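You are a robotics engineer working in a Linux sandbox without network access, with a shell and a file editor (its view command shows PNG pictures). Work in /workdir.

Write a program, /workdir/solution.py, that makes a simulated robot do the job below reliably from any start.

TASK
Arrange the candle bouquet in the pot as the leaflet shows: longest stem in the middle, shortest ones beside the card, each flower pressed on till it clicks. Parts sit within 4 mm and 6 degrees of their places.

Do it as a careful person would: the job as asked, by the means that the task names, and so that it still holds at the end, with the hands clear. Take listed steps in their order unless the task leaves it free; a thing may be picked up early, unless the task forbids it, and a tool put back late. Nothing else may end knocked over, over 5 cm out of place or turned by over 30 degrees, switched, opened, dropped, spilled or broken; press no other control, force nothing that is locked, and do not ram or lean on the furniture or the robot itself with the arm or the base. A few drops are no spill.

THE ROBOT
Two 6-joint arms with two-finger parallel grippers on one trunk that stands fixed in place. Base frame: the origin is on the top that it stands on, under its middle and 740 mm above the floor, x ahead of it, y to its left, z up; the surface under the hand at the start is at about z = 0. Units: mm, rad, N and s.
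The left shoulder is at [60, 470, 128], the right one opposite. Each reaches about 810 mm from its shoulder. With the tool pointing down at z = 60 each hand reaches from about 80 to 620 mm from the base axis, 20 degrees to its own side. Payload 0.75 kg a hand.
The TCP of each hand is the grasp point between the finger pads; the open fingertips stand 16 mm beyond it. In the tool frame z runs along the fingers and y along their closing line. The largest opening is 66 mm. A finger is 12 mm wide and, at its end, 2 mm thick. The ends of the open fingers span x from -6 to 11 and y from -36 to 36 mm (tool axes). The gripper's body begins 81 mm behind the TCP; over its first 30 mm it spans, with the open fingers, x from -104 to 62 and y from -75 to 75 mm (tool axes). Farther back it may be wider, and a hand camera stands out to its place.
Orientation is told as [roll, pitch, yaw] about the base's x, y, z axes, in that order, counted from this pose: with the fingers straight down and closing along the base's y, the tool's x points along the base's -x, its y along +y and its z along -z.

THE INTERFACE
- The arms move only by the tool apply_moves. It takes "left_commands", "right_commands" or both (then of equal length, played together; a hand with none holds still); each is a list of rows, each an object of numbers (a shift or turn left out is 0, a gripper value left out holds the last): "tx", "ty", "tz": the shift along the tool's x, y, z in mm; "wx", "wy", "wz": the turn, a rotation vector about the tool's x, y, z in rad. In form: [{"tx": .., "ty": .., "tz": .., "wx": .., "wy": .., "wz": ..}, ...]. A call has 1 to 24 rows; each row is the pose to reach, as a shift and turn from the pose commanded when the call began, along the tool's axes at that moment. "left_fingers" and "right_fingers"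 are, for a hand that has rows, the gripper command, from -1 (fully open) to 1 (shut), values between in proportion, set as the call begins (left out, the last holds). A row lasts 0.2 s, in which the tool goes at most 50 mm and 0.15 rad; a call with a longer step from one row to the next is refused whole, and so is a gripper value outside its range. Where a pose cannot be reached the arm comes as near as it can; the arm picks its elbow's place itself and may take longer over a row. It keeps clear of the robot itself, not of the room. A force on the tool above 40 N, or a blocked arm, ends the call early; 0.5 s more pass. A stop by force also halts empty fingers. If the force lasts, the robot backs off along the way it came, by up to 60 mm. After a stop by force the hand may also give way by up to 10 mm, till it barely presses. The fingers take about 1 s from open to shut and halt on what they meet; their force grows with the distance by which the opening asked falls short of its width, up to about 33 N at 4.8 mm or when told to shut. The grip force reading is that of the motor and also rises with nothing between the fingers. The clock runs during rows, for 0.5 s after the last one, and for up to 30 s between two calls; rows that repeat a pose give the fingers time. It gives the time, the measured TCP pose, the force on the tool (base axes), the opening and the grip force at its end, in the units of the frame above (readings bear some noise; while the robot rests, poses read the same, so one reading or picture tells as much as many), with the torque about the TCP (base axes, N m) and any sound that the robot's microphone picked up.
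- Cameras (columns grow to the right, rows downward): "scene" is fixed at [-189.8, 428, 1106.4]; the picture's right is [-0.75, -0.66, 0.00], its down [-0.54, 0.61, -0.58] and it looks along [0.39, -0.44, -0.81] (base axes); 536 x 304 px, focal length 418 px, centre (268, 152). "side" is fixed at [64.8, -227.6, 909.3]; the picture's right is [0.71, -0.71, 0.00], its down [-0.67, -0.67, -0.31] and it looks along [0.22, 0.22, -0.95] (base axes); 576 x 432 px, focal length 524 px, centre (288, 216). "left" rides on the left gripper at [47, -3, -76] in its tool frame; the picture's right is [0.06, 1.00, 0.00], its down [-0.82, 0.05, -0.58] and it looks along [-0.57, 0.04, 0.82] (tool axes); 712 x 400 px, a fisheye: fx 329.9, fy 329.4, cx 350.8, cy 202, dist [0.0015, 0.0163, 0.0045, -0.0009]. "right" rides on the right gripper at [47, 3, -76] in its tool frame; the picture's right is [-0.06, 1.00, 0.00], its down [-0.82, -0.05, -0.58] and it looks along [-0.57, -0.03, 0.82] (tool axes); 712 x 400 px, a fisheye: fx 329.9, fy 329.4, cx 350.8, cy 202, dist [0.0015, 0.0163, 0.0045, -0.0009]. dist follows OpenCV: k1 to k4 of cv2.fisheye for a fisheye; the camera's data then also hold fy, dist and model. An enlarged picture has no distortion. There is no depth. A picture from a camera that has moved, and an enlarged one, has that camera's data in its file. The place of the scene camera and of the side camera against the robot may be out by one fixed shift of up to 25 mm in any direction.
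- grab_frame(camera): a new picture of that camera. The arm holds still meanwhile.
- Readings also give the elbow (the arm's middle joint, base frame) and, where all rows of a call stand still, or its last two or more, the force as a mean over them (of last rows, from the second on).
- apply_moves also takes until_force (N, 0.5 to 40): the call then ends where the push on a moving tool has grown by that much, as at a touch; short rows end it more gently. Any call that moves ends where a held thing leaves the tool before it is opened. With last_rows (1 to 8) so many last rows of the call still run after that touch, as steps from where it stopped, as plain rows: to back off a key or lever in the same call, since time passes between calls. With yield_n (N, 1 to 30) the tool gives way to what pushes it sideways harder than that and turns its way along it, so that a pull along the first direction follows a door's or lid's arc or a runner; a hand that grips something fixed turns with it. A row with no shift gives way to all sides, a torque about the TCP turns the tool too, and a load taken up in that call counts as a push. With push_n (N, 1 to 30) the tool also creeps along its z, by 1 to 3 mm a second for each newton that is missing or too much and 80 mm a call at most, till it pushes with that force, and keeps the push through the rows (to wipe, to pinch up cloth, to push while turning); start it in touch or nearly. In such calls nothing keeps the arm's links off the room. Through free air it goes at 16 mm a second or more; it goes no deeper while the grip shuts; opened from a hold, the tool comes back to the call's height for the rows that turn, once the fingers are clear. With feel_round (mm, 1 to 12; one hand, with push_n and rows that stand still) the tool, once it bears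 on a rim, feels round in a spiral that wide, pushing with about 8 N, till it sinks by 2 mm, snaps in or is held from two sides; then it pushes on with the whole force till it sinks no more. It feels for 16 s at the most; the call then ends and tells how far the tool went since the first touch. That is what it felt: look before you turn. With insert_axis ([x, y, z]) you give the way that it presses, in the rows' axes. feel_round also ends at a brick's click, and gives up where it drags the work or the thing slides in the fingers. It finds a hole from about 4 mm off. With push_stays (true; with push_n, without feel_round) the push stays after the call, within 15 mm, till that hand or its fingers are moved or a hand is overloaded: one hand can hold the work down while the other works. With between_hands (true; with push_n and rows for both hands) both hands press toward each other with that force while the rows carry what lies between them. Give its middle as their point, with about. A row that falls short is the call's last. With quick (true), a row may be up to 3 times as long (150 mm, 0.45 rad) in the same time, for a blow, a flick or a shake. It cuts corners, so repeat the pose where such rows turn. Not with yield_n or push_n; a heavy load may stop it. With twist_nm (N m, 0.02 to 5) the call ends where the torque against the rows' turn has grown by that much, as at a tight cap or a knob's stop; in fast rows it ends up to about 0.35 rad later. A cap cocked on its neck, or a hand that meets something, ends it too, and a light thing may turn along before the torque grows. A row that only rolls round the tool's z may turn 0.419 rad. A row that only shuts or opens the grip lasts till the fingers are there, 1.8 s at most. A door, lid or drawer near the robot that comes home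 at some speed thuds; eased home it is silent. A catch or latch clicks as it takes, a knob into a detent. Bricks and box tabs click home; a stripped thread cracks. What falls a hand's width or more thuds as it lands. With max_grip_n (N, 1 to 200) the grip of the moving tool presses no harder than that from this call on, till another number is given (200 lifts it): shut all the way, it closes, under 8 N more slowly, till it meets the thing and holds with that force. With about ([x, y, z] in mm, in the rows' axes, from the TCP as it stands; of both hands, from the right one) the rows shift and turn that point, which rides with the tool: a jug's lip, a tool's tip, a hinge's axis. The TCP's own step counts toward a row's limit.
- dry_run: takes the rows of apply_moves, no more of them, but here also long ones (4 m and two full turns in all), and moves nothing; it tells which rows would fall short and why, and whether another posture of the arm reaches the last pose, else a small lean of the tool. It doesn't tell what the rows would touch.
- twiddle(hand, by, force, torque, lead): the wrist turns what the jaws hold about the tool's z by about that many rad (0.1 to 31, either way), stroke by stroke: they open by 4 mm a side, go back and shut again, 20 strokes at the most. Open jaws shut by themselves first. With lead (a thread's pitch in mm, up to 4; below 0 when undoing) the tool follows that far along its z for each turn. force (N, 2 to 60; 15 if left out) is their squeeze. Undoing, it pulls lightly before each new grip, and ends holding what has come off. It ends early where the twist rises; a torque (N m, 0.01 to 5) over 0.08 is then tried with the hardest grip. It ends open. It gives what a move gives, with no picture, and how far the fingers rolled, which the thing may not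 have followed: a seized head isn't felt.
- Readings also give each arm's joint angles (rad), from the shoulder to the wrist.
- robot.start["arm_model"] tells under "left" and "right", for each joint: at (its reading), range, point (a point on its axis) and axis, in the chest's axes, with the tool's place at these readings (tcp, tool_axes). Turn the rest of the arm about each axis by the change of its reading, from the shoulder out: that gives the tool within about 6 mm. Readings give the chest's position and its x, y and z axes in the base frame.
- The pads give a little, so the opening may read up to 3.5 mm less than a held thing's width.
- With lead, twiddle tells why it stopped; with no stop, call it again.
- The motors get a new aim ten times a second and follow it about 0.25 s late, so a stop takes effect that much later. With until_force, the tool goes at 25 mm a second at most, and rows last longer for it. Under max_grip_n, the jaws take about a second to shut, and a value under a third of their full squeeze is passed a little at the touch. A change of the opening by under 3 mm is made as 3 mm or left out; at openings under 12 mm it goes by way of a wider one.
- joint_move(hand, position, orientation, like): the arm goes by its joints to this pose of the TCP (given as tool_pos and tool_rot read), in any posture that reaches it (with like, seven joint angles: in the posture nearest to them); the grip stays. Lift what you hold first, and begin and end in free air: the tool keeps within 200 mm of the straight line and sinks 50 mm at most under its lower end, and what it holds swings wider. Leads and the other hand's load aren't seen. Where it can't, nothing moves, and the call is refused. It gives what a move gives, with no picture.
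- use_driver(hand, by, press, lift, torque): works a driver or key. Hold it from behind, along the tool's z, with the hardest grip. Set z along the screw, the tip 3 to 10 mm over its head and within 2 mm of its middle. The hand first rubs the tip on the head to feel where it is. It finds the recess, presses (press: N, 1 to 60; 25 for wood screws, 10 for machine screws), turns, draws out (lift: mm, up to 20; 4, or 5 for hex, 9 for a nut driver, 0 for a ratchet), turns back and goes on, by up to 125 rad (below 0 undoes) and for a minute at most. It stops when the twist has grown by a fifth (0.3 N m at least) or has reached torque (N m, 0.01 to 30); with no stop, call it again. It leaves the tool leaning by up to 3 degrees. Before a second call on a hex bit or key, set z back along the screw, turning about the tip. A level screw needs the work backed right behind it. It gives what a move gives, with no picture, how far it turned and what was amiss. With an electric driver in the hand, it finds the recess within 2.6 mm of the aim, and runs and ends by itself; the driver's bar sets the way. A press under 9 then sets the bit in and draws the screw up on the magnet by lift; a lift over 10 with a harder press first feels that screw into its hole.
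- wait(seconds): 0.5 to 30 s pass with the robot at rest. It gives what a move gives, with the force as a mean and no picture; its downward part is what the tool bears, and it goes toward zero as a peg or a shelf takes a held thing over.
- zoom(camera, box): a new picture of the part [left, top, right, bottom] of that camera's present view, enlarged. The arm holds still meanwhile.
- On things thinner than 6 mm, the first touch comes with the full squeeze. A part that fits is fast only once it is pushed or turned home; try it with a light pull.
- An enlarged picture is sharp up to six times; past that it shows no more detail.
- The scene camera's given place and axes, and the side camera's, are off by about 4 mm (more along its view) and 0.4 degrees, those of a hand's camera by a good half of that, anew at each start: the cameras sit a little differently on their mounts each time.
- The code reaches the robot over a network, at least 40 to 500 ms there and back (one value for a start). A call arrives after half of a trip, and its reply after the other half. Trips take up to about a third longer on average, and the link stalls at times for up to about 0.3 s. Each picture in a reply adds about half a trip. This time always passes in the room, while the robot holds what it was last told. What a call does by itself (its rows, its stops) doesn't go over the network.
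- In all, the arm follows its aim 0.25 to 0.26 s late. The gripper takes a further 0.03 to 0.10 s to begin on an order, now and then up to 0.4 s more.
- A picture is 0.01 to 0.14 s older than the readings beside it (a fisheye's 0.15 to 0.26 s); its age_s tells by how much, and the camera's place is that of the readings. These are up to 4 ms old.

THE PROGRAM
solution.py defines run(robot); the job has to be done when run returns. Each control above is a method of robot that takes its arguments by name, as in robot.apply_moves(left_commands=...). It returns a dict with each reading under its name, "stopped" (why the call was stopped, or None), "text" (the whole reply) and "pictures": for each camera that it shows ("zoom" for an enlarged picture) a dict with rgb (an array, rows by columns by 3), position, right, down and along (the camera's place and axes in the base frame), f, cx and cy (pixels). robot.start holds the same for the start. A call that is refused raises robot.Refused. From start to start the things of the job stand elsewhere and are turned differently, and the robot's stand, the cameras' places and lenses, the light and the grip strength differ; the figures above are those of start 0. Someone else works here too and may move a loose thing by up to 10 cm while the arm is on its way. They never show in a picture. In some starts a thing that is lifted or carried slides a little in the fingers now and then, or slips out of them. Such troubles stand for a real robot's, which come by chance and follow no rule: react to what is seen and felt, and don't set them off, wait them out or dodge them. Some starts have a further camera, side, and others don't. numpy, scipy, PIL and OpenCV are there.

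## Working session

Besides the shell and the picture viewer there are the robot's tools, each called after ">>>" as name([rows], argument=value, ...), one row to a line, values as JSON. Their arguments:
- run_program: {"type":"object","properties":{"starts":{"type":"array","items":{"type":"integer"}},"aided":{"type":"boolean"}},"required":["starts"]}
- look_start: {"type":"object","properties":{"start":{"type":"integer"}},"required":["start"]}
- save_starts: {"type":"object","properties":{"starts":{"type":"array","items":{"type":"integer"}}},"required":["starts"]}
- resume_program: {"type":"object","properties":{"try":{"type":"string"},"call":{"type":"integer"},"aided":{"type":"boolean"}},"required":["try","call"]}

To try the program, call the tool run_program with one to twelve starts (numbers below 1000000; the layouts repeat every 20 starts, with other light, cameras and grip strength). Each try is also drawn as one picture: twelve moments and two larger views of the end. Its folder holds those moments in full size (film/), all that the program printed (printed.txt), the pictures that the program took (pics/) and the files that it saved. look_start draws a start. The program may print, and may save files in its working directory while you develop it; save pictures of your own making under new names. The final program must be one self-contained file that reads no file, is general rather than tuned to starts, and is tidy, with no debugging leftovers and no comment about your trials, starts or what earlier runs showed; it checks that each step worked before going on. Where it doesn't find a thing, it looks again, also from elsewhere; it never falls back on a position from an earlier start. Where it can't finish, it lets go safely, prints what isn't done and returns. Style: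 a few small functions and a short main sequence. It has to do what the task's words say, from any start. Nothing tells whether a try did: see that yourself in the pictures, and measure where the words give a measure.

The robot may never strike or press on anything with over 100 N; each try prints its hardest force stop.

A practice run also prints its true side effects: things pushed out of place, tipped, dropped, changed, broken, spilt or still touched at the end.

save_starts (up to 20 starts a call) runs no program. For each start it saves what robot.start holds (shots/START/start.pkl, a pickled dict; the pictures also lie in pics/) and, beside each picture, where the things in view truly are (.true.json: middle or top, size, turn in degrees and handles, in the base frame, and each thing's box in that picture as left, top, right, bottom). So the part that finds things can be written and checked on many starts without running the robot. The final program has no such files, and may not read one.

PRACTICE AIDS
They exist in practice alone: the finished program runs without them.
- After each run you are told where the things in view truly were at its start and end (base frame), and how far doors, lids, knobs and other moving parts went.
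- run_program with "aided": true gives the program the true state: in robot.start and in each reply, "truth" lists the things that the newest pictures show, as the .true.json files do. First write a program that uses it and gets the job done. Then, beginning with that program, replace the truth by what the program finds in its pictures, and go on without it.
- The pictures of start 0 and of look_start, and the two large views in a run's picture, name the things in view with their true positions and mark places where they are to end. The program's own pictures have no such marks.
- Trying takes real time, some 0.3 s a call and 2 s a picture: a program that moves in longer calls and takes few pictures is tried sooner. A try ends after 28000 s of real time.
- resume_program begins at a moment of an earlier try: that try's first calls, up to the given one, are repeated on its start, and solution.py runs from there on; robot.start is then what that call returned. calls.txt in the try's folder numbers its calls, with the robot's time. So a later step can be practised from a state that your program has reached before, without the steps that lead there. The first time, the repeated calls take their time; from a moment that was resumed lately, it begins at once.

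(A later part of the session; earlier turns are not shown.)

```bash
cd /workdir; cat src/e_plan.py
```

```text
# ---------------------------------------------------------------- planning

class Room:
    """What the arms have to keep clear of."""

    def __init__(self, robot):
        self.readings = dict(robot.start, clicked=False)
        self.arms = [Arm(robot, hand, self.readings) for hand in SIDES]
        self.calibrated = False
        self.pot = None
        self.home = None        # where the pot stood, if it has been turned since
        self.loose = []
        self.placed = {}        # for each of the PLACES that is filled, the part in it
        self.unseen = 190       # the height up to which anything may stand, till the table has been seen
        self.far = 440          # the table is free of the leaflet up to this x
        self.left = 360         # and of the next kit up to this y
        self.setbacks = 0       # the troubles since a part was last placed
        self.tried = []         # the arms that have gone for a part since then

    def other(self, arm):
        return self.arms[arm is self.arms[0]]

    def things(self, but=None):
        return [thing for thing in [self.pot, *self.placed.values(), *self.loose] if thing and thing is not but]

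    def held(self):
        return [Thing(arm.load.kind, arm.tool() @ arm.load.pose) for arm in self.arms if arm.load]

    def extend(self, things):
        """The leaflet stands somewhere beyond these things."""
        self.far = max(self.far, *(thing.points[:, 0].max() + 10 for thing in things))

    def space(self, points, things):
        """The free space round points. The table and the block count as lower for fingertips, which may touch them."""
        x, y, z = np.moveaxis(points.astype(np.float32), -1, 0)
        top = np.minimum.reduce([z - self.unseen] + [distance(thing, points) for thing in things if thing.kind is BLOCK])
        table, trunk = np.maximum(top + 3, np.minimum(3 * top + 6, 9)), np.hypot(x, y)
        leaflet, next_kit = .8 * (self.far - x) + .58 * z, np.maximum(self.left - y, z - 100)
        free = [table, leaflet, next_kit, x + 150, 640 - x, 620 - abs(y), trunk - 28, np.maximum(trunk - 58, z - 70)]
        return np.minimum.reduce(free + [distance(thing, points) for thing in things if thing.kind is not BLOCK])

    def clearance(self, arm, q, gap, things, load=None):
        centres, radii = arm.balls(q, gap, load)
        return (self.space(centres, things) - radii).min(-1)

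    def apart(self, arm, q, other_q):
        """How far the arm at q is from the other arm at other_q."""
        other = self.other(arm)
        (a, ra), (b, rb) = arm.balls(q, arm.opening, arm.load), other.balls(other_q[None], other.opening, other.load)
        a, ra, b, rb = a[:, ra > 5], ra[ra > 5], b[0, rb > 5], rb[rb > 5]
        square = (a * a).sum(-1)[..., None] + (b * b).sum(-1) - 2 * a @ b.T
        return (np.sqrt(abs(square)) - ra[:, None] - rb).min((1, 2))

    def safety(self, arm, q):
        free = self.clearance(arm, q, arm.read('finger_gap'), self.things(), arm.load)
        return np.minimum(free, self.apart(arm, q, self.other(arm).q) - 20)


def passable(room, arm, a, b, margins, wide):
    """Whether the way from joint angles a to b is clear by wide; near its ends it may be as tight as they are."""
    ends = arm.balls(np.linspace(a, b, 5), OPEN)[0]
    length = norm(np.diff(ends, axis=0), axis=-1).max(-1).sum()
    share = np.linspace(0, 1, int(length / 20) + 3)[1:-1]
    need = np.minimum(margins[0] + .1 * length * share, margins[1] + .1 * length * (1 - share)) - 3
    for part in (slice(1, None, 3), slice(None)):
        if len(share[part]) and (room.safety(arm, a + np.outer(share[part], b - a)) < np.minimum(need[part], wide)).any():
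            return False
    return True


def scatter(arm, ends):
    """Joint angles round the ends of a way: raised, drawn back, folded towards the rest pose, with the wrist turned."""
    tools, (up, back, inward, fold, unwind, stir) = arm.tool(ends), RANDOM.random((6, 45, 2, 1)) ** 1.5
    home = unit(([60, -470 * arm.side, 0] - tools[:, :3, 3]) * [1, 1, 0])
    q = arm.solve(shift(up * [0, 0, 280] - 100 * back * tools[:, :3, 2] + 220 * inward * home) @ tools, ends)
    wrist = np.arange(6) > 2
    q += fold * np.where(wrist, unwind, 1) * (REST - q) + wrist * stir * RANDOM.normal(0, .7, q.shape)
    return np.r_[[REST], q[slack(q) > 0]]


def detour(room, arm, goal, wide):
    """A short way to goal that is clear by wide; or None."""
    ends = np.array([arm.q, goal])
    nodes = scatter(arm, ends)
    nodes = np.r_[ends, nodes[room.safety(arm, nodes) > wide]]
    margin, free = room.safety(arm, nodes), set()
    tight = np.r_[0, 0, 80 / np.minimum(margin[2:], 150)]
    cost = norm((nodes[:, None] - nodes) * [1, 1, 1, .3, .4, .2], axis=-1) * (2 + tight + tight[:, None]) + .8
    for _ in range(200):
        following, legs = dijkstra(cost, indices=1, return_predecessors=True)[1], [(0, 0)]
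        if following[0] < 0:
            break
        while legs[-1][1] != 1:
            legs.append((legs[-1][1], following[legs[-1][1]]))
        for i, j in legs[1:]:
            if (i, j) not in free and not passable(room, arm, nodes[i], nodes[j], margin[[i, j]], wide):
                cost[i, j] = cost[j, i] = np.inf
                break
            free.add((i, j))
        else:
            return [nodes[j] for _, j in legs[1:]]


def stops(arm, a, b):
    """Stops on the way from joint angles a to b. Where the tool would bow out or sag, the robot takes a way of its own."""
    way = arm.tool(np.linspace(a, b, 9))[:, :3, 3]
    bow, sag = norm(way - np.linspace(way[0], way[-1], 9), axis=1).max(), way[[0, -1], 2].min() - way[:, 2].min()
    if bow < 80 and sag < 25 and abs(b - a).max() < 1.8:
        return [b]
    middle = a + (b - a) * (.5 if abs(a[4] + b[4]) > .15 or a[4] * b[4] > 0 else .35)     # not with the wrist straight
    return stops(arm, a, middle) + stops(arm, middle, b)


def travel(room, arm, *goals):
    """Go to one of the goals (joint angles), by as wide a way as can be found."""
    for wide, goal in product((40, 40, 28, 28, 18, 18, 18, 12, 12, 12), goals):
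        way = detour(room, arm, goal, wide)
        if way:
            for corner in way:
                for q in stops(arm, arm.q, corner):
                    arm.swing(q)
            return
    raise NoWay(f'no free way for the {arm.hand} arm')


def park(room, arm):
    if abs(arm.q - REST).max() > .1:
        travel(room, arm, REST)
    if not arm.load and arm.opening < OPEN:
        arm.grip(OPEN)


def rate(room, arm, part, pose, grasps):
    """For each grasp and turn, by what margin the arm can come, hold the part at pose, and go."""
    tools = pose @ part.kind.turns @ np.array([grasp.tool for grasp in grasps])[:, None]
    widths = np.array([grasp.width for grasp in grasps])
    q = arm.solve(tools, np.zeros(6))
    stages = [(arm.solve(tools @ rise(-d), q), SPARE) for d in (0, 20, 45)]
    stages += [(arm.solve(rise(d) @ tools, q), 0) for d in (20, 45)]
    free = np.min([np.minimum(60 * slack(v) + 2, 40 * (abs(v[..., 4]) - .1)) for v, _ in stages], 0)
    free[np.max([abs(v - q).max(-1) for v, _ in stages], 0) > .7] = -9
    limber = free.clip(0, 30) / 20
    for (v, spare), width in product(stages, np.unique(widths)):
        live = (free > 0) & (widths == width)[:, None]
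        free[live] = np.minimum(free[live], room.clearance(arm, v[live], width + spare, room.things(but=part)))
    free[free > 0] = np.minimum(free[free > 0], room.apart(arm, stages[2][0][free > 0], REST) - 45)
    roomy = free.copy()
    for height in 40, 90:
        v = arm.solve(rise(height) @ tools[free > 0] @ rise(-45), q[free > 0])
        roomy[free > 0] = np.minimum(roomy[free > 0], room.clearance(arm, v, widths.min() + SPARE, room.things(but=part)))
    own = []
    for grasp in grasps:
        balls = hand_balls(grasp.width + SPARE)
        own.append((distance(Thing(part.kind, inv(grasp.tool)), balls[:, :3]) - balls[:, 3]).min())
    return np.minimum(free, np.clip(np.add(own, 3), -9, 7)[:, None]) + roomy.clip(0, 30) / 10 + limber - 1


@dataclass(eq=False)
class Move:
    """One arm takes the part in this grasp, for a place in the bouquet or else for a spot on the table."""
    merit: float
    arm: Arm
    part: Thing
    grasp: Grasp
    place: Thing = None
    spot: np.ndarray = None


def best_move(room, part, goal):
    """The arm and the grasp that suit both taking the part and setting it down at goal."""
    moves, grasps = [], part.kind.grasps
    for arm in room.arms:
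        pick, put = (rate(room, arm, part, pose, grasps) for pose in (part.pose, goal))
        for grasp, turn, margin in zip(grasps, pick.argmax(1), np.minimum(pick.max(1), put.max(1))):
            merit = margin - grasp.cost - 3 * max(3 - margin, 0) - 9 * (margin < 0) - min(2 * room.tried.count(arm), 4)
            moves.append(Move(merit, arm, part, replace(grasp, tool=part.kind.turns[turn] @ grasp.tool)))
    return max(moves, key=lambda move: move.merit)


def free_spots(room, kind, count):
    """Poses in which a part may be put down on the open table."""
    points = RANDOM.uniform([120, -250, 0], [400, 200, 0], (300, 3))
    free = np.minimum.reduce([distance(thing, points) for thing in room.things()] + [norm(points, axis=1) - 70])
    points = points[np.argsort(-np.minimum(free, 60 + kind.length / 3) - RANDOM.random(300))[:count]]
    lying = rise(min(kind.solids[0][:-2]) + 2) @ spin(np.pi / 2, 1, 2) @ rise(-kind.centre)
    return [shift(point) @ (rise(1) if kind in FLOWERS and i % 2 else spin(RANDOM.uniform(0, 7)) @ lying)
            for i, point in enumerate(points)]


def release_pose(room, place):
    """Where a part is let go: a flower pressed home, the others just short of the floor of their hole."""
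    return room.pot.pose @ place.pose @ rise(0 if place in STEM_UNDER else SHORT_BY)


def plan(room, part, place):
    """Bring the part to its place, or first to a spot on the table where it can be taken better."""
    goal = release_pose(room, place)
    best = replace(best_move(room, part, goal), place=place)
    for count, enough in (16, 1), (80, -5):
        for spot in free_spots(room, part.kind, count) if best.merit < enough else ():
            first = best_move(room, part, spot)
            merit = min(first.merit, best_move(room, Thing(part.kind, spot), goal).merit) - 2
            if merit > best.merit:
                best = replace(first, merit=merit, spot=spot)
    return best


def slot_merit(room):
    """How well the card can be brought to its slot with the pot as it stands: at once, or by way of the table."""
    goal, card = release_pose(room, PLACES[-1]), next(thing for thing in room.loose if thing.kind is CARD)
    pick, put = (max(rate(room, arm, card, pose, FLAT_GRASPS).max() for arm in room.arms) for pose in (card.pose, goal))
    return max(best_move(room, card, goal).merit, min(pick - 3, put - 4))


def home_merit(room):
    """Above zero if the pot is as good as back where it stood."""
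    off = untwist(inv(room.home) @ room.pot.pose)
    return 7 - max(norm(off[:2]) / 5.5, np.degrees(abs(off[5])) / 3.2)


def pulled(room, handle, angle):
    """The room as it will be once the pot is pulled round by the stem in this place."""
    pivot, after = room.pot.pose @ shift(-TRAIL * unit(handle.pose[:3, 3] * [1, 1, 0])), copy(room)
    after.pot, after.placed = copy(room.pot), {place: copy(part) for place, part in room.placed.items()}
    move_pot(after, pivot @ spin(angle) @ inv(pivot) @ room.pot.pose)
    return after


def plan_turn(room, merit_of):
    """The grip on a stem, and the angle by which to pull the pot round, that raise the merit most; or None."""
    options, now = [], merit_of(room)
    for handle, angle in product(HANDLES, np.radians(range(-90, 91, 10))):
        stem, stages = room.placed[handle], [pulled(room, handle, share * angle) for share in (0, .8, 1.05)]
        merit = min(map(merit_of, stages[1:])) - abs(angle)
        elbowroom = min(room.space(carry(stage.pot.pose, lathe((62, -55))), room.loose).min() for stage in stages[1:])
        for arm in room.arms if merit > now + .1 and elbowroom > 14 else ():
            free = np.min([rate(stage, arm, part, nearest_turn(part.pose, stem.pose), LOW_GRASPS)
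                           for stage in stages for part in [stage.placed[handle]]], 0)
            i, turn = np.unravel_index(free.argmax(), free.shape)
            grasp = replace(LOW_GRASPS[i], tool=TURNS[turn] @ LOW_GRASPS[i].tool)
            if free.max() > 2:
                options.append((Move(merit + min(2 * free.max() - 8, free.max() / 2), arm, stem, grasp, handle), angle))
    return max(options, key=lambda option: option[0].merit, default=None)
```

View /workdir/runs/042_start304/film.png

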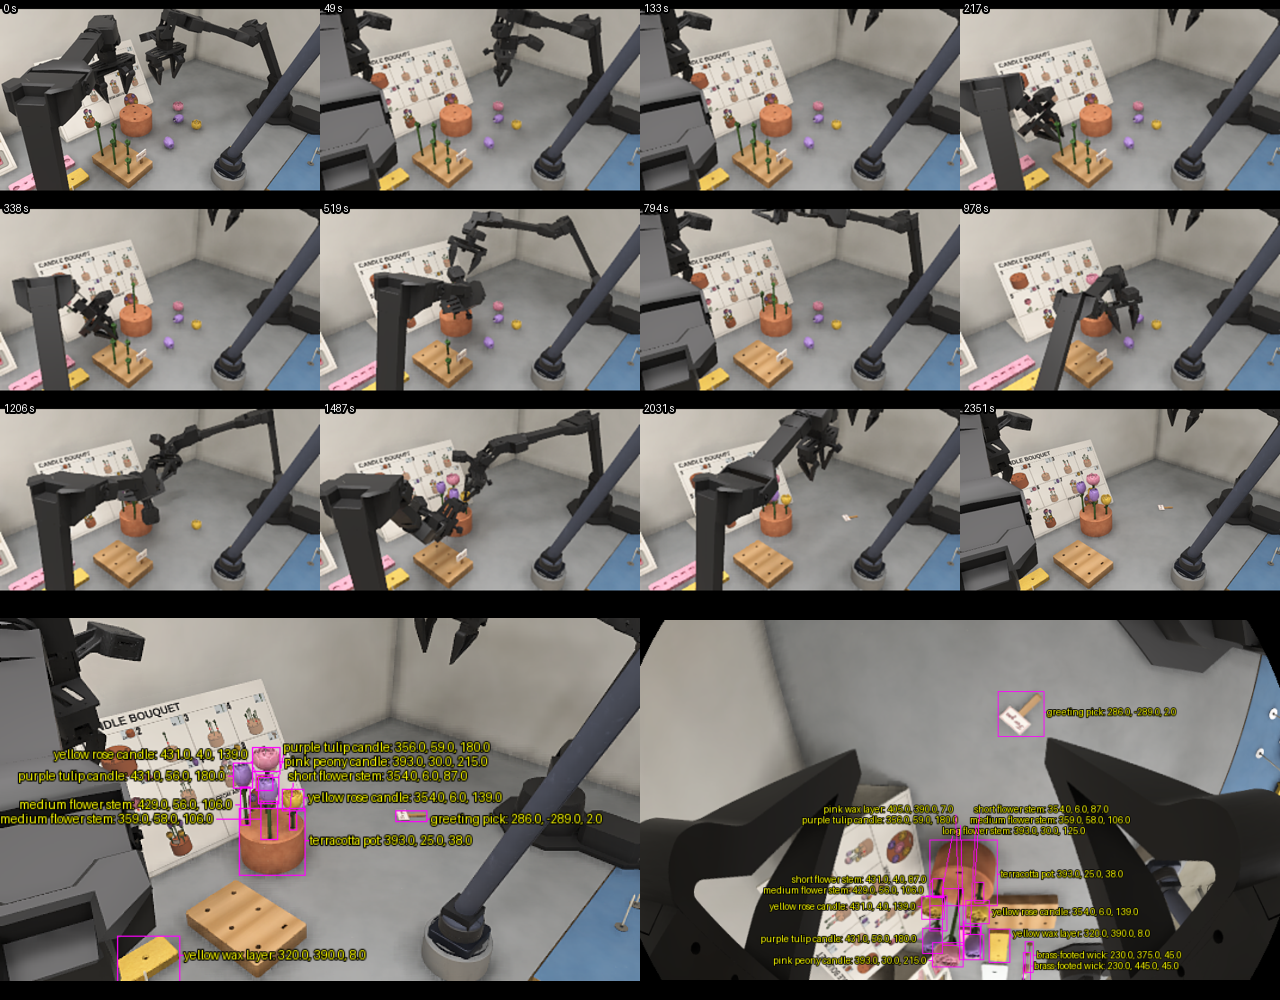

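```bash
cd /workdir; wc -l runs/042_start304/calls.txt; sed -n '1,3p' runs/042_start304/calls.txt | cut -c1-400; echo ...; tail -n 420 runs/042_start304/calls.txt | cut -c1-160 | head -150
```

```text
1555 runs/042_start304/calls.txt
1 1.6 s joint_move
2 3.3 s joint_move
3 5.1 s joint_move
...
1136 1718.2 s joint_move
1137 1720.3 s joint_move
1138 1721.5 s wait
1139 1721.7 s grab_frame
1140 1723.7 s joint_move
1141 1725.3 s joint_move
1142 1726.5 s wait
1143 1726.7 s grab_frame
1144 1729.1 s joint_move
1145 1738.6 s joint_move
1146 1739.8 s wait
1147 1740.0 s zoom
1148 1741.3 s wait
1149 1741.6 s grab_frame
1150 1744.1 s joint_move
1151 1745.3 s wait
1152 1745.5 s zoom
1153 1746.8 s wait
1154 1747.0 s grab_frame
1155 1750.1 s apply_moves
1156 1752.0 s joint_move
1157 1753.9 s joint_move
1158 1755.1 s wait
1159 1755.3 s grab_frame
1160 1756.6 s wait
1161 1756.8 s zoom
1162 1759.1 s apply_moves
1163 1760.3 s wait
1164 1760.5 s grab_frame
1165 1761.9 s wait
1166 1762.1 s zoom
1167 1764.1 s apply_moves
1168 1766.4 s apply_moves
1169 1768.7 s apply_moves
1170 1771.2 s apply_moves
1171 1772.8 s apply_moves
1172 1774.3 s apply_moves
1173 1776.4 s apply_moves
1174 1779.5 s apply_moves
1175 1781.4 s joint_move
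1176 1783.1 s apply_moves
1177 1785.5 s joint_move
1178 1787.6 s joint_move
1179 1788.8 s wait
1180 1789.0 s grab_frame
1181 1791.1 s joint_move
1182 1792.3 s wait
1183 1792.5 s grab_frame
1184 1794.5 s joint_move
1185 1796.1 s joint_move
1186 1797.7 s joint_move
1187 1799.3 s joint_move
1188 1800.7 s wait
1189 1800.9 s grab_frame
1190 1803.1 s joint_move
1191 1804.3 s wait
1192 1804.5 s grab_frame
1193 1806.4 s joint_move
1194 1808.0 s joint_move
1195 1809.7 s joint_move
1196 1811.3 s joint_move
1197 1812.5 s wait
1198 1812.8 s grab_frame
1199 1814.9 s joint_move
1200 1816.7 s joint_move
1201 1817.8 s wait
1202 1818.1 s grab_frame
1203 1820.0 s joint_move
1204 1822.0 s joint_move
1205 1823.2 s wait
1206 1823.4 s grab_frame
1207 1825.8 s joint_move
1208 1827.0 s wait
1209 1827.2 s grab_frame
1210 1829.1 s joint_move
1211 1830.3 s wait
1212 1830.5 s grab_frame
1213 1832.5 s joint_move
1214 1833.8 s wait
1215 1834.0 s grab_frame
1216 1835.9 s joint_move
1217 1837.5 s joint_move
1218 1839.2 s joint_move
1219 1840.8 s joint_move
1220 1842.0 s wait
1221 1842.2 s grab_frame
1222 1844.5 s joint_move
1223 1845.7 s wait
1224 1845.9 s grab_frame
1225 1848.1 s joint_move
1226 1860.1 s joint_move
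1227 1861.3 s wait
1228 1861.5 s zoom
1229 1862.9 s wait
1230 1863.1 s grab_frame
1231 1866.1 s joint_move
1232 1867.3 s wait
1233 1867.6 s zoom
1234 1868.9 s wait
1235 1869.1 s grab_frame
1236 1874.6 s apply_moves
1237 1876.3 s joint_move
1238 1878.0 s joint_move
1239 1879.2 s wait
1240 1879.4 s grab_frame
1241 1880.8 s wait
1242 1880.9 s zoom
1243 1883.2 s apply_moves
1244 1884.5 s wait
1245 1884.6 s grab_frame
1246 1886.0 s wait
1247 1886.2 s zoom
1248 1888.3 s apply_moves
1249 1890.6 s apply_moves
1250 1892.1 s apply_moves
1251 1893.8 s apply_moves
1252 1896.2 s apply_moves
1253 1899.3 s apply_moves
1254 1901.2 s joint_move
1255 1902.9 s apply_moves
1256 1904.4 s joint_move
1257 1905.5 s wait
1258 1905.8 s grab_frame
1259 1907.7 s joint_move
1260 1908.9 s wait
1261 1909.1 s grab_frame
1262 1911.5 s joint_move
1263 1913.6 s joint_move
1264 1914.8 s wait
1265 1915.0 s grab_frame
1266 1917.4 s joint_move
1267 1918.6 s wait
1268 1918.8 s grab_frame
1269 1920.8 s joint_move
1270 1922.0 s wait
1271 1922.1 s grab_frame
1272 1924.4 s joint_move
1273 1925.6 s wait
1274 1925.8 s grab_frame
1275 1927.6 s joint_move
1276 1929.7 s joint_move
1277 1930.9 s wait
1278 1931.1 s grab_frame
1279 1933.1 s joint_move
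1280 1934.9 s joint_move
1281 1936.1 s wait
1282 1936.3 s grab_frame
1283 1938.4 s joint_move
1284 1940.1 s joint_move
1285 1941.3 s wait
```

```bash
cd /workdir; cat src/f_see.py | sed -n 1,249p
```

```text
# ---------------------------------------------------------------- seeing

# From which hue to which (degrees), and how strong.
COLOURS = {'clay': (14, 31.3, .6), 'wood': (31.3, 42.5, .45), 'yellow': (41, 68, .8), 'green': (70, 150, .4),
           'purple': (-130, -34, .3), 'pink': (-42, 16, .36), 'print': (-20, 22, .3), 'stick': (27, 44, .45),
           'leaf': (58, 150, .25)}


def tones(rgb):
    """Two colour differences and the brightness, all as logarithms."""
    r, g, b = np.moveaxis(np.log(cv2.GaussianBlur(rgb.astype(np.float32), (0, 0), .8) + 6), -1, 0)
    return np.dstack([r - (g + b) / 2, .866 * (g - b), np.maximum(np.maximum(r, g), b)])


def table_tone(rgb):
    """The tone of the grey table, which fills most of the lit part of the picture."""
    tone = tones(rgb).reshape(-1, 3)
    lit = tone[tone[:, 2] > np.percentile(tone[:, 2], 90) - .8]
    return np.median(lit[norm((lit - np.median(lit, 0))[:, :2], axis=1) < .2], 0)


def ramp(x, low, high):
    return np.clip((x - low) / (high - low), 0, 1)


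def likeness(tone, colour):
    """How much these tones, taken against the table's, look like the colour."""
    strength, light = np.hypot(tone[..., 0], tone[..., 1]), tone[..., 2]
    if colour == 'hole':
        return -light / .6
    if colour == 'dark':
        return ramp(light, -.55, -.7) * (1 - likeness(tone, 'green'))
    if colour == 'table':
        return (strength < .2) & (abs(light) < .35)
    if colour == 'white':                   # brighter than the table, or warmer, in the glow of the block or the pot
        plain = np.clip(1.2 + 2.5 * light, .3, 2.7) + ramp(tone[..., 0], .08, .16)
        return np.maximum(ramp(strength, .48, .36) * plain, 1.5 * likeness(tone, 'print'))
    hue, (low, high, usual) = np.degrees(np.arctan2(tone[..., 1], tone[..., 0])), COLOURS[colour]
    if colour in ('green', 'yellow'):       # in the pot's glow a stem turns dark olive, and a rose deep orange
        low = low - (28 * ramp(light, -.5, -.9) if colour == 'green' else 6 * ramp(strength, .7, .9))
    shade = np.clip(1.2 - 1.5 * light, .6, 2) if colour == 'stick' else 1
    return ramp(np.minimum(hue - low, high - hue), -1.5, 1.5) * ramp(strength / usual, .2, .9) * shade


def pixels(camera, x, y, z):
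    """Where points, given in the camera's axes, are in its picture."""
    if camera.get('model') == 'fisheye':
        off = np.hypot(x, y) + 1e-9
        angle = np.arctan2(off, z)
        z = off / (angle * np.polyval([*camera['dist'][::-1], 1], angle * angle) + 1e-9)
    return np.stack([camera['cx'] + camera['f'] * x / z, camera['cy'] + camera.get('fy', camera['f']) * y / z], -1)


class View:
    """A picture from a hand camera: the whole frame, or enlarged round some points."""

    def __init__(self, room, arm, points=None):
        arm.call('wait', seconds=.5)
        self.room, self.arm, self.q = room, arm, arm.q
        self.hands = np.vstack([each.body() for each in room.arms])
        self.other_tool = room.other(arm).tool()
        if points is None:
            self.camera = arm.call('grab_frame', camera=arm.hand)['pictures'][arm.hand]
        else:
            spots = pixels(arm.camera, *carry(inv(arm.eye(self.q)), points).T)
            size = np.array(arm.camera['rgb'].shape[1::-1])
            half = np.clip(np.ptp(spots, axis=0).max() / 2 + 25, 50, 195)
            centre = np.clip((spots.min(0) + spots.max(0)) / 2, half, size - half)
            box = np.r_[centre - half, centre + half].astype(int).tolist()
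            self.camera = arm.call('zoom', camera=arm.hand, box=box)['pictures']['zoom']
        rgb = self.camera.pop('rgb')
        if arm.white is None:
            arm.white = table_tone(rgb)
        self.tone = (tones(rgb) - arm.white).astype(np.float32)
        self.offset = inv(arm.reading() @ arm.mount) @ lens(self.camera)
        self.place()

    def place(self):
        self.pose = self.arm.eye(self.q) @ self.offset

    def project(self, points):
        return pixels(self.camera, *np.moveaxis(carry(inv(self.pose), points), -1, 0))

    def shows(self, spots):
        return ((spots > 2) & (spots < np.array(self.tone.shape[1::-1]) - 3)).all(-1)

    def sample(self, spots):
        spots = spots.astype(np.float32)
        return cv2.remap(self.tone, spots[..., 0], spots[..., 1], cv2.INTER_LINEAR, borderMode=cv2.BORDER_REPLICATE)


def outline(view, pose, pieces, is_hole):
    """Points on the outline of convex pieces, or of a hole through them, with their normals in the picture."""
    hulls = []
    for piece in pieces:
        piece = carry(pose, piece)
        ring = piece[cv2.convexHull(view.project(piece).astype(np.float32), returnPoints=False)[:, 0]]
        corners = view.project(ring)
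        sides = np.roll(corners, -1, 0) - corners
        arc = np.r_[0, np.cumsum(norm(sides, axis=1))]
        marks = np.linspace(0, arc[-1], int(np.clip(arc[-1] / 10, 16, 120)), endpoint=False)
        points = np.stack([np.interp(marks, arc, np.r_[v, v[0]]) for v in ring.T], 1)
        normals = unit(sides[:, ::-1] * [1, -1])
        hulls.append((points, normals[np.searchsorted(arc, marks, 'right') - 1], normals, (normals * corners).sum(1)))
    kept = []
    for hull in hulls:
        spots, keep = view.project(hull[0]), np.ones(len(hull[0]), bool)
        for other in hulls:
            if other is not hull:
                outside = (spots @ other[2].T - other[3]).max(1)
                keep &= outside < 0 if is_hole else outside > 2
        kept.append(np.c_[hull[0], hull[1]][keep & view.shows(spots)])
    return np.split(np.vstack(kept), [3], 1)


def screened(points, eyes, balls, things, colour=None):
    """Whether the points are hidden from the eyes by balls or things, or stand before a thing of their colour."""
    way, steps = unit(eyes - points)[..., None, :], np.arange(-128, 130, 5)
    rays, offsets = points[..., None, :] + way * steps[:, None], balls[:, :3] - points[..., None, :]
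    along, reach = (offsets * way).sum(-1), norm(eyes - points, axis=-1)[..., None] - balls[:, 3] - 10
    hidden = ((along > 0) & (along < reach) & ((offsets ** 2).sum(-1) - along ** 2 < (balls[:, 3] + 2.5) ** 2)).any(-1)
    for thing in things:
        hidden |= (distance(thing, rays if thing.kind.colour == colour else rays[..., steps > 3, :]) < 1).any(-1)
    return hidden


def others(room, thing):
    """All that is known in the room, but for the thing itself."""
    things = room.things() + room.held()
    alike = [other for other in things if other.kind.name == thing.kind.name]
    itself = min(alike, key=lambda other: norm(other.middle - thing.middle), default=None)
    return [other for other in things if other is not itself]


def edges(view, pose, kind, reach, things):
    """The outline points in plain sight, their normals in the picture, how far out the edge lies (nan: none), their weight."""
    found = []
    for colour, pieces in kind.shapes:
        points, normals = outline(view, pose, pieces, colour == 'hole')
        plain = ~screened(points, view.pose[:3, 3], view.hands, things, colour)
        points, normals = points[plain], normals[plain]
        if not len(points):
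            continue
        steps = np.arange(-26.5, 27) * reach / 20
        scale = view.camera['f'] / carry(inv(view.pose), points)[:, 2:]
        tone = view.sample(view.project(points)[:, None] + (steps * scale)[..., None] * normals[:, None])
        total = np.cumsum(likeness(tone, colour), 1)
        contrast = (2 * total[:, 6:47] - total[:, :41] - total[:, 12:53]) / 6
        best = (contrast * (1 - .3 * np.linspace(-1, 1, 41) ** 2)).argmax(1)
        out = np.where(contrast.max(1) > .4, (best - 20) * reach / 20, np.nan)
        ragged = np.searchsorted(kind.ragged, carry(inv(pose), points)[:, 2]) == 1
        found.append(np.c_[points, normals, out, np.where(ragged, .05, 1)])
    return np.vstack(found + [np.zeros((0, 7))])


def fit(thing, views, spread, pivot=0, shake=.05, reaches=(8, 5, 3, 2, 1.5)):
    """The thing's pose that brings its outline onto the edges in the views; the share and number of points that match.

    spread tells how far it may be off: sideways, up, in tilt and in turn, about the point pivot up its axis.
    shake tells how far each camera may be off (or: sideways and up), and the views are corrected by what is found.
    """
    centre, things = (thing.pose @ rise(pivot))[:3, 3], others(views[0].room, thing)
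    prior = 1 / np.r_[np.repeat(spread, [2, 1, 2, 1]), np.resize(shake, 2 * len(views))] ** 2
    upright = [spin(np.arctan2(-view.pose[2, 0], view.pose[2, 1]))[:2, :2] for view in views]
    total, pose = np.zeros(len(prior)), thing.pose
    for reach in reaches:
        rows, gaps, weights, shown = [], [], [], np.zeros(2)
        for i, view in enumerate(views):
            found = edges(view, pose, thing.kind, reach, things)
            shown += len(found), found[:, 6].sum()
            points, normals, out, weight = np.split(found[np.isfinite(found[:, 5])], [3, 5, 6], 1)
            local = carry(inv(view.pose), points)
            across = np.c_[normals, -(normals * local[:, :2]).sum(1) / local[:, 2]] @ view.pose[:3, :3].T
            nudged = np.kron(np.eye(len(views))[i], normals @ upright[i])
            rows.append(np.c_[across, np.cross(points - centre - total[:3], across), nudged])
            gaps.append(out[:, 0])
            weights.append(weight[:, 0])
        rows, gaps, weights, step = np.vstack(rows), np.concatenate(gaps), np.concatenate(weights), np.zeros(len(prior))
        for scale in (reach, reach / 2, reach / 4, reach / 4):
            trust = rows.T * weights / (1 + weights ** .5 * ((gaps - rows @ step) / scale) ** 2) ** 2
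            step = np.linalg.solve(trust @ rows + np.diag(prior), trust @ gaps - prior * total)
        total += step
        pose = shift(centre) @ twist(total[:6]) @ shift(-centre) @ thing.pose
        for view, axes, nudge in zip(views, upright, step[6:].reshape(-1, 2)):
            view.pose = view.pose @ shift(np.r_[-axes @ nudge, 0])
    matched = weights @ np.exp(-weights ** .5 * (1.5 * (gaps - rows @ step) / reach) ** 2)
    return pose, matched / (shown[1] + 1e-9) * min(shown[0] / 30, 1), matched


def sight(room, arm, eyes, thing):
    """The share of the thing that stands out plainly for this arm's camera, from each of the eyes."""
    points = thing.points[np.searchsorted(thing.kind.ragged, Thing(thing.kind, np.eye(4)).points[:, 2]) != 1]
    points = points[::len(points) // 30 + 1]
    return 1 - screened(points, eyes[:, None], room.other(arm).body(), others(room, thing), thing.kind.colour).mean(1)


def crowding(heading, other):
    """The cost of two views that look along nearly the same line, and so tell little of depth."""
    return -np.log(np.sin(heading - other) ** 2 + .03)


def turn_to(room, arm, points, slopes, known=(), things=(), closest=160, roll=.6):
    """Point the arm's camera at the points, from above by slopes (degrees), with the things in sight.

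    It looks across the known views; a first view leaves room for a second one across it.
    """
    middle, count = (points.min(0) + points.max(0)) / 2, 4000
    closest = max(closest, 2.2 * norm(points - middle, axis=1).max())
    away, heading = closest + 250 * RANDOM.random(count) ** 2, RANDOM.uniform(0, 2 * np.pi, count)
    eyes = shift(middle) @ spin(heading) @ pitch(np.radians(90 + RANDOM.uniform(*slopes, count))) @ rise(-away)
    tools = eyes @ spin(RANDOM.normal(0, roll, count)) @ pitch(RANDOM.uniform(.35, .5, count)) @ shift(-arm.mount[:3, 3])
    q = arm.solve(tools)
    cost = (away - closest) / 200 + .08 * norm(q - arm.q, axis=1)
    good = np.flatnonzero((slack(q) > .15) & (abs(q[:, 4]) > .3) & (tools[:, 2, 3] > 75))
    margin = room.safety(arm, q[good])
    cost[good] -= np.minimum(margin, 50) / 50
    good = good[margin > 18][np.argsort(cost[good[margin > 18]])]
    good = np.concatenate([good[heading[good] // .2 == sector][:16] for sector in range(32)])
    q, heading, cost = q[good], heading[good], cost[good]
    cost -= 4 * sum(sight(room, arm, eyes[good, :3, 3], thing) for thing in things)
    if known:
        cost += np.max([crowding(heading, np.arctan2(*(middle - pose[:3, 3])[1::-1])) for pose in known], 0)
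    else:
        cost += (cost + crowding(heading[:, None], heading)).min(1, initial=99)
    travel(room, arm, *q[np.argsort(cost)[:5]])


def corners(thing, inset=0):
    """Points round a thing."""
    rings = [lathe((max(half) - inset, z0 + inset), (max(half) - inset, z1 - inset)) for *half, z0, z1 in thing.kind.solids]
    return carry(thing.pose, np.vstack(rings)[::6])


def look(room, arm, things, slopes, known=(), frame=None):
    """An enlarged view of the things, or of the points frame, from a new place."""
    frame = np.vstack([corners(thing) for thing in things]) if frame is None else frame
    turn_to(room, arm, frame, slopes, known, things)
    return View(room, arm, frame)


def best_fit(things, views, *spread, **options):
    """The best of some guesses, fitted to the views, and its match. A slim thing must not win by being hidden."""
    poses, results = [view.pose for view in views], []
    for thing in things:
        pose, match, count = fit(thing, views, *spread, **options)
        results.append((match if thing.kind in FLOWERS else match * count, Thing(thing.kind, pose), match))
        for view, pose in zip(views, poses):
            view.pose = pose
    return max(results, key=lambda result: result[0])[1:]
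```

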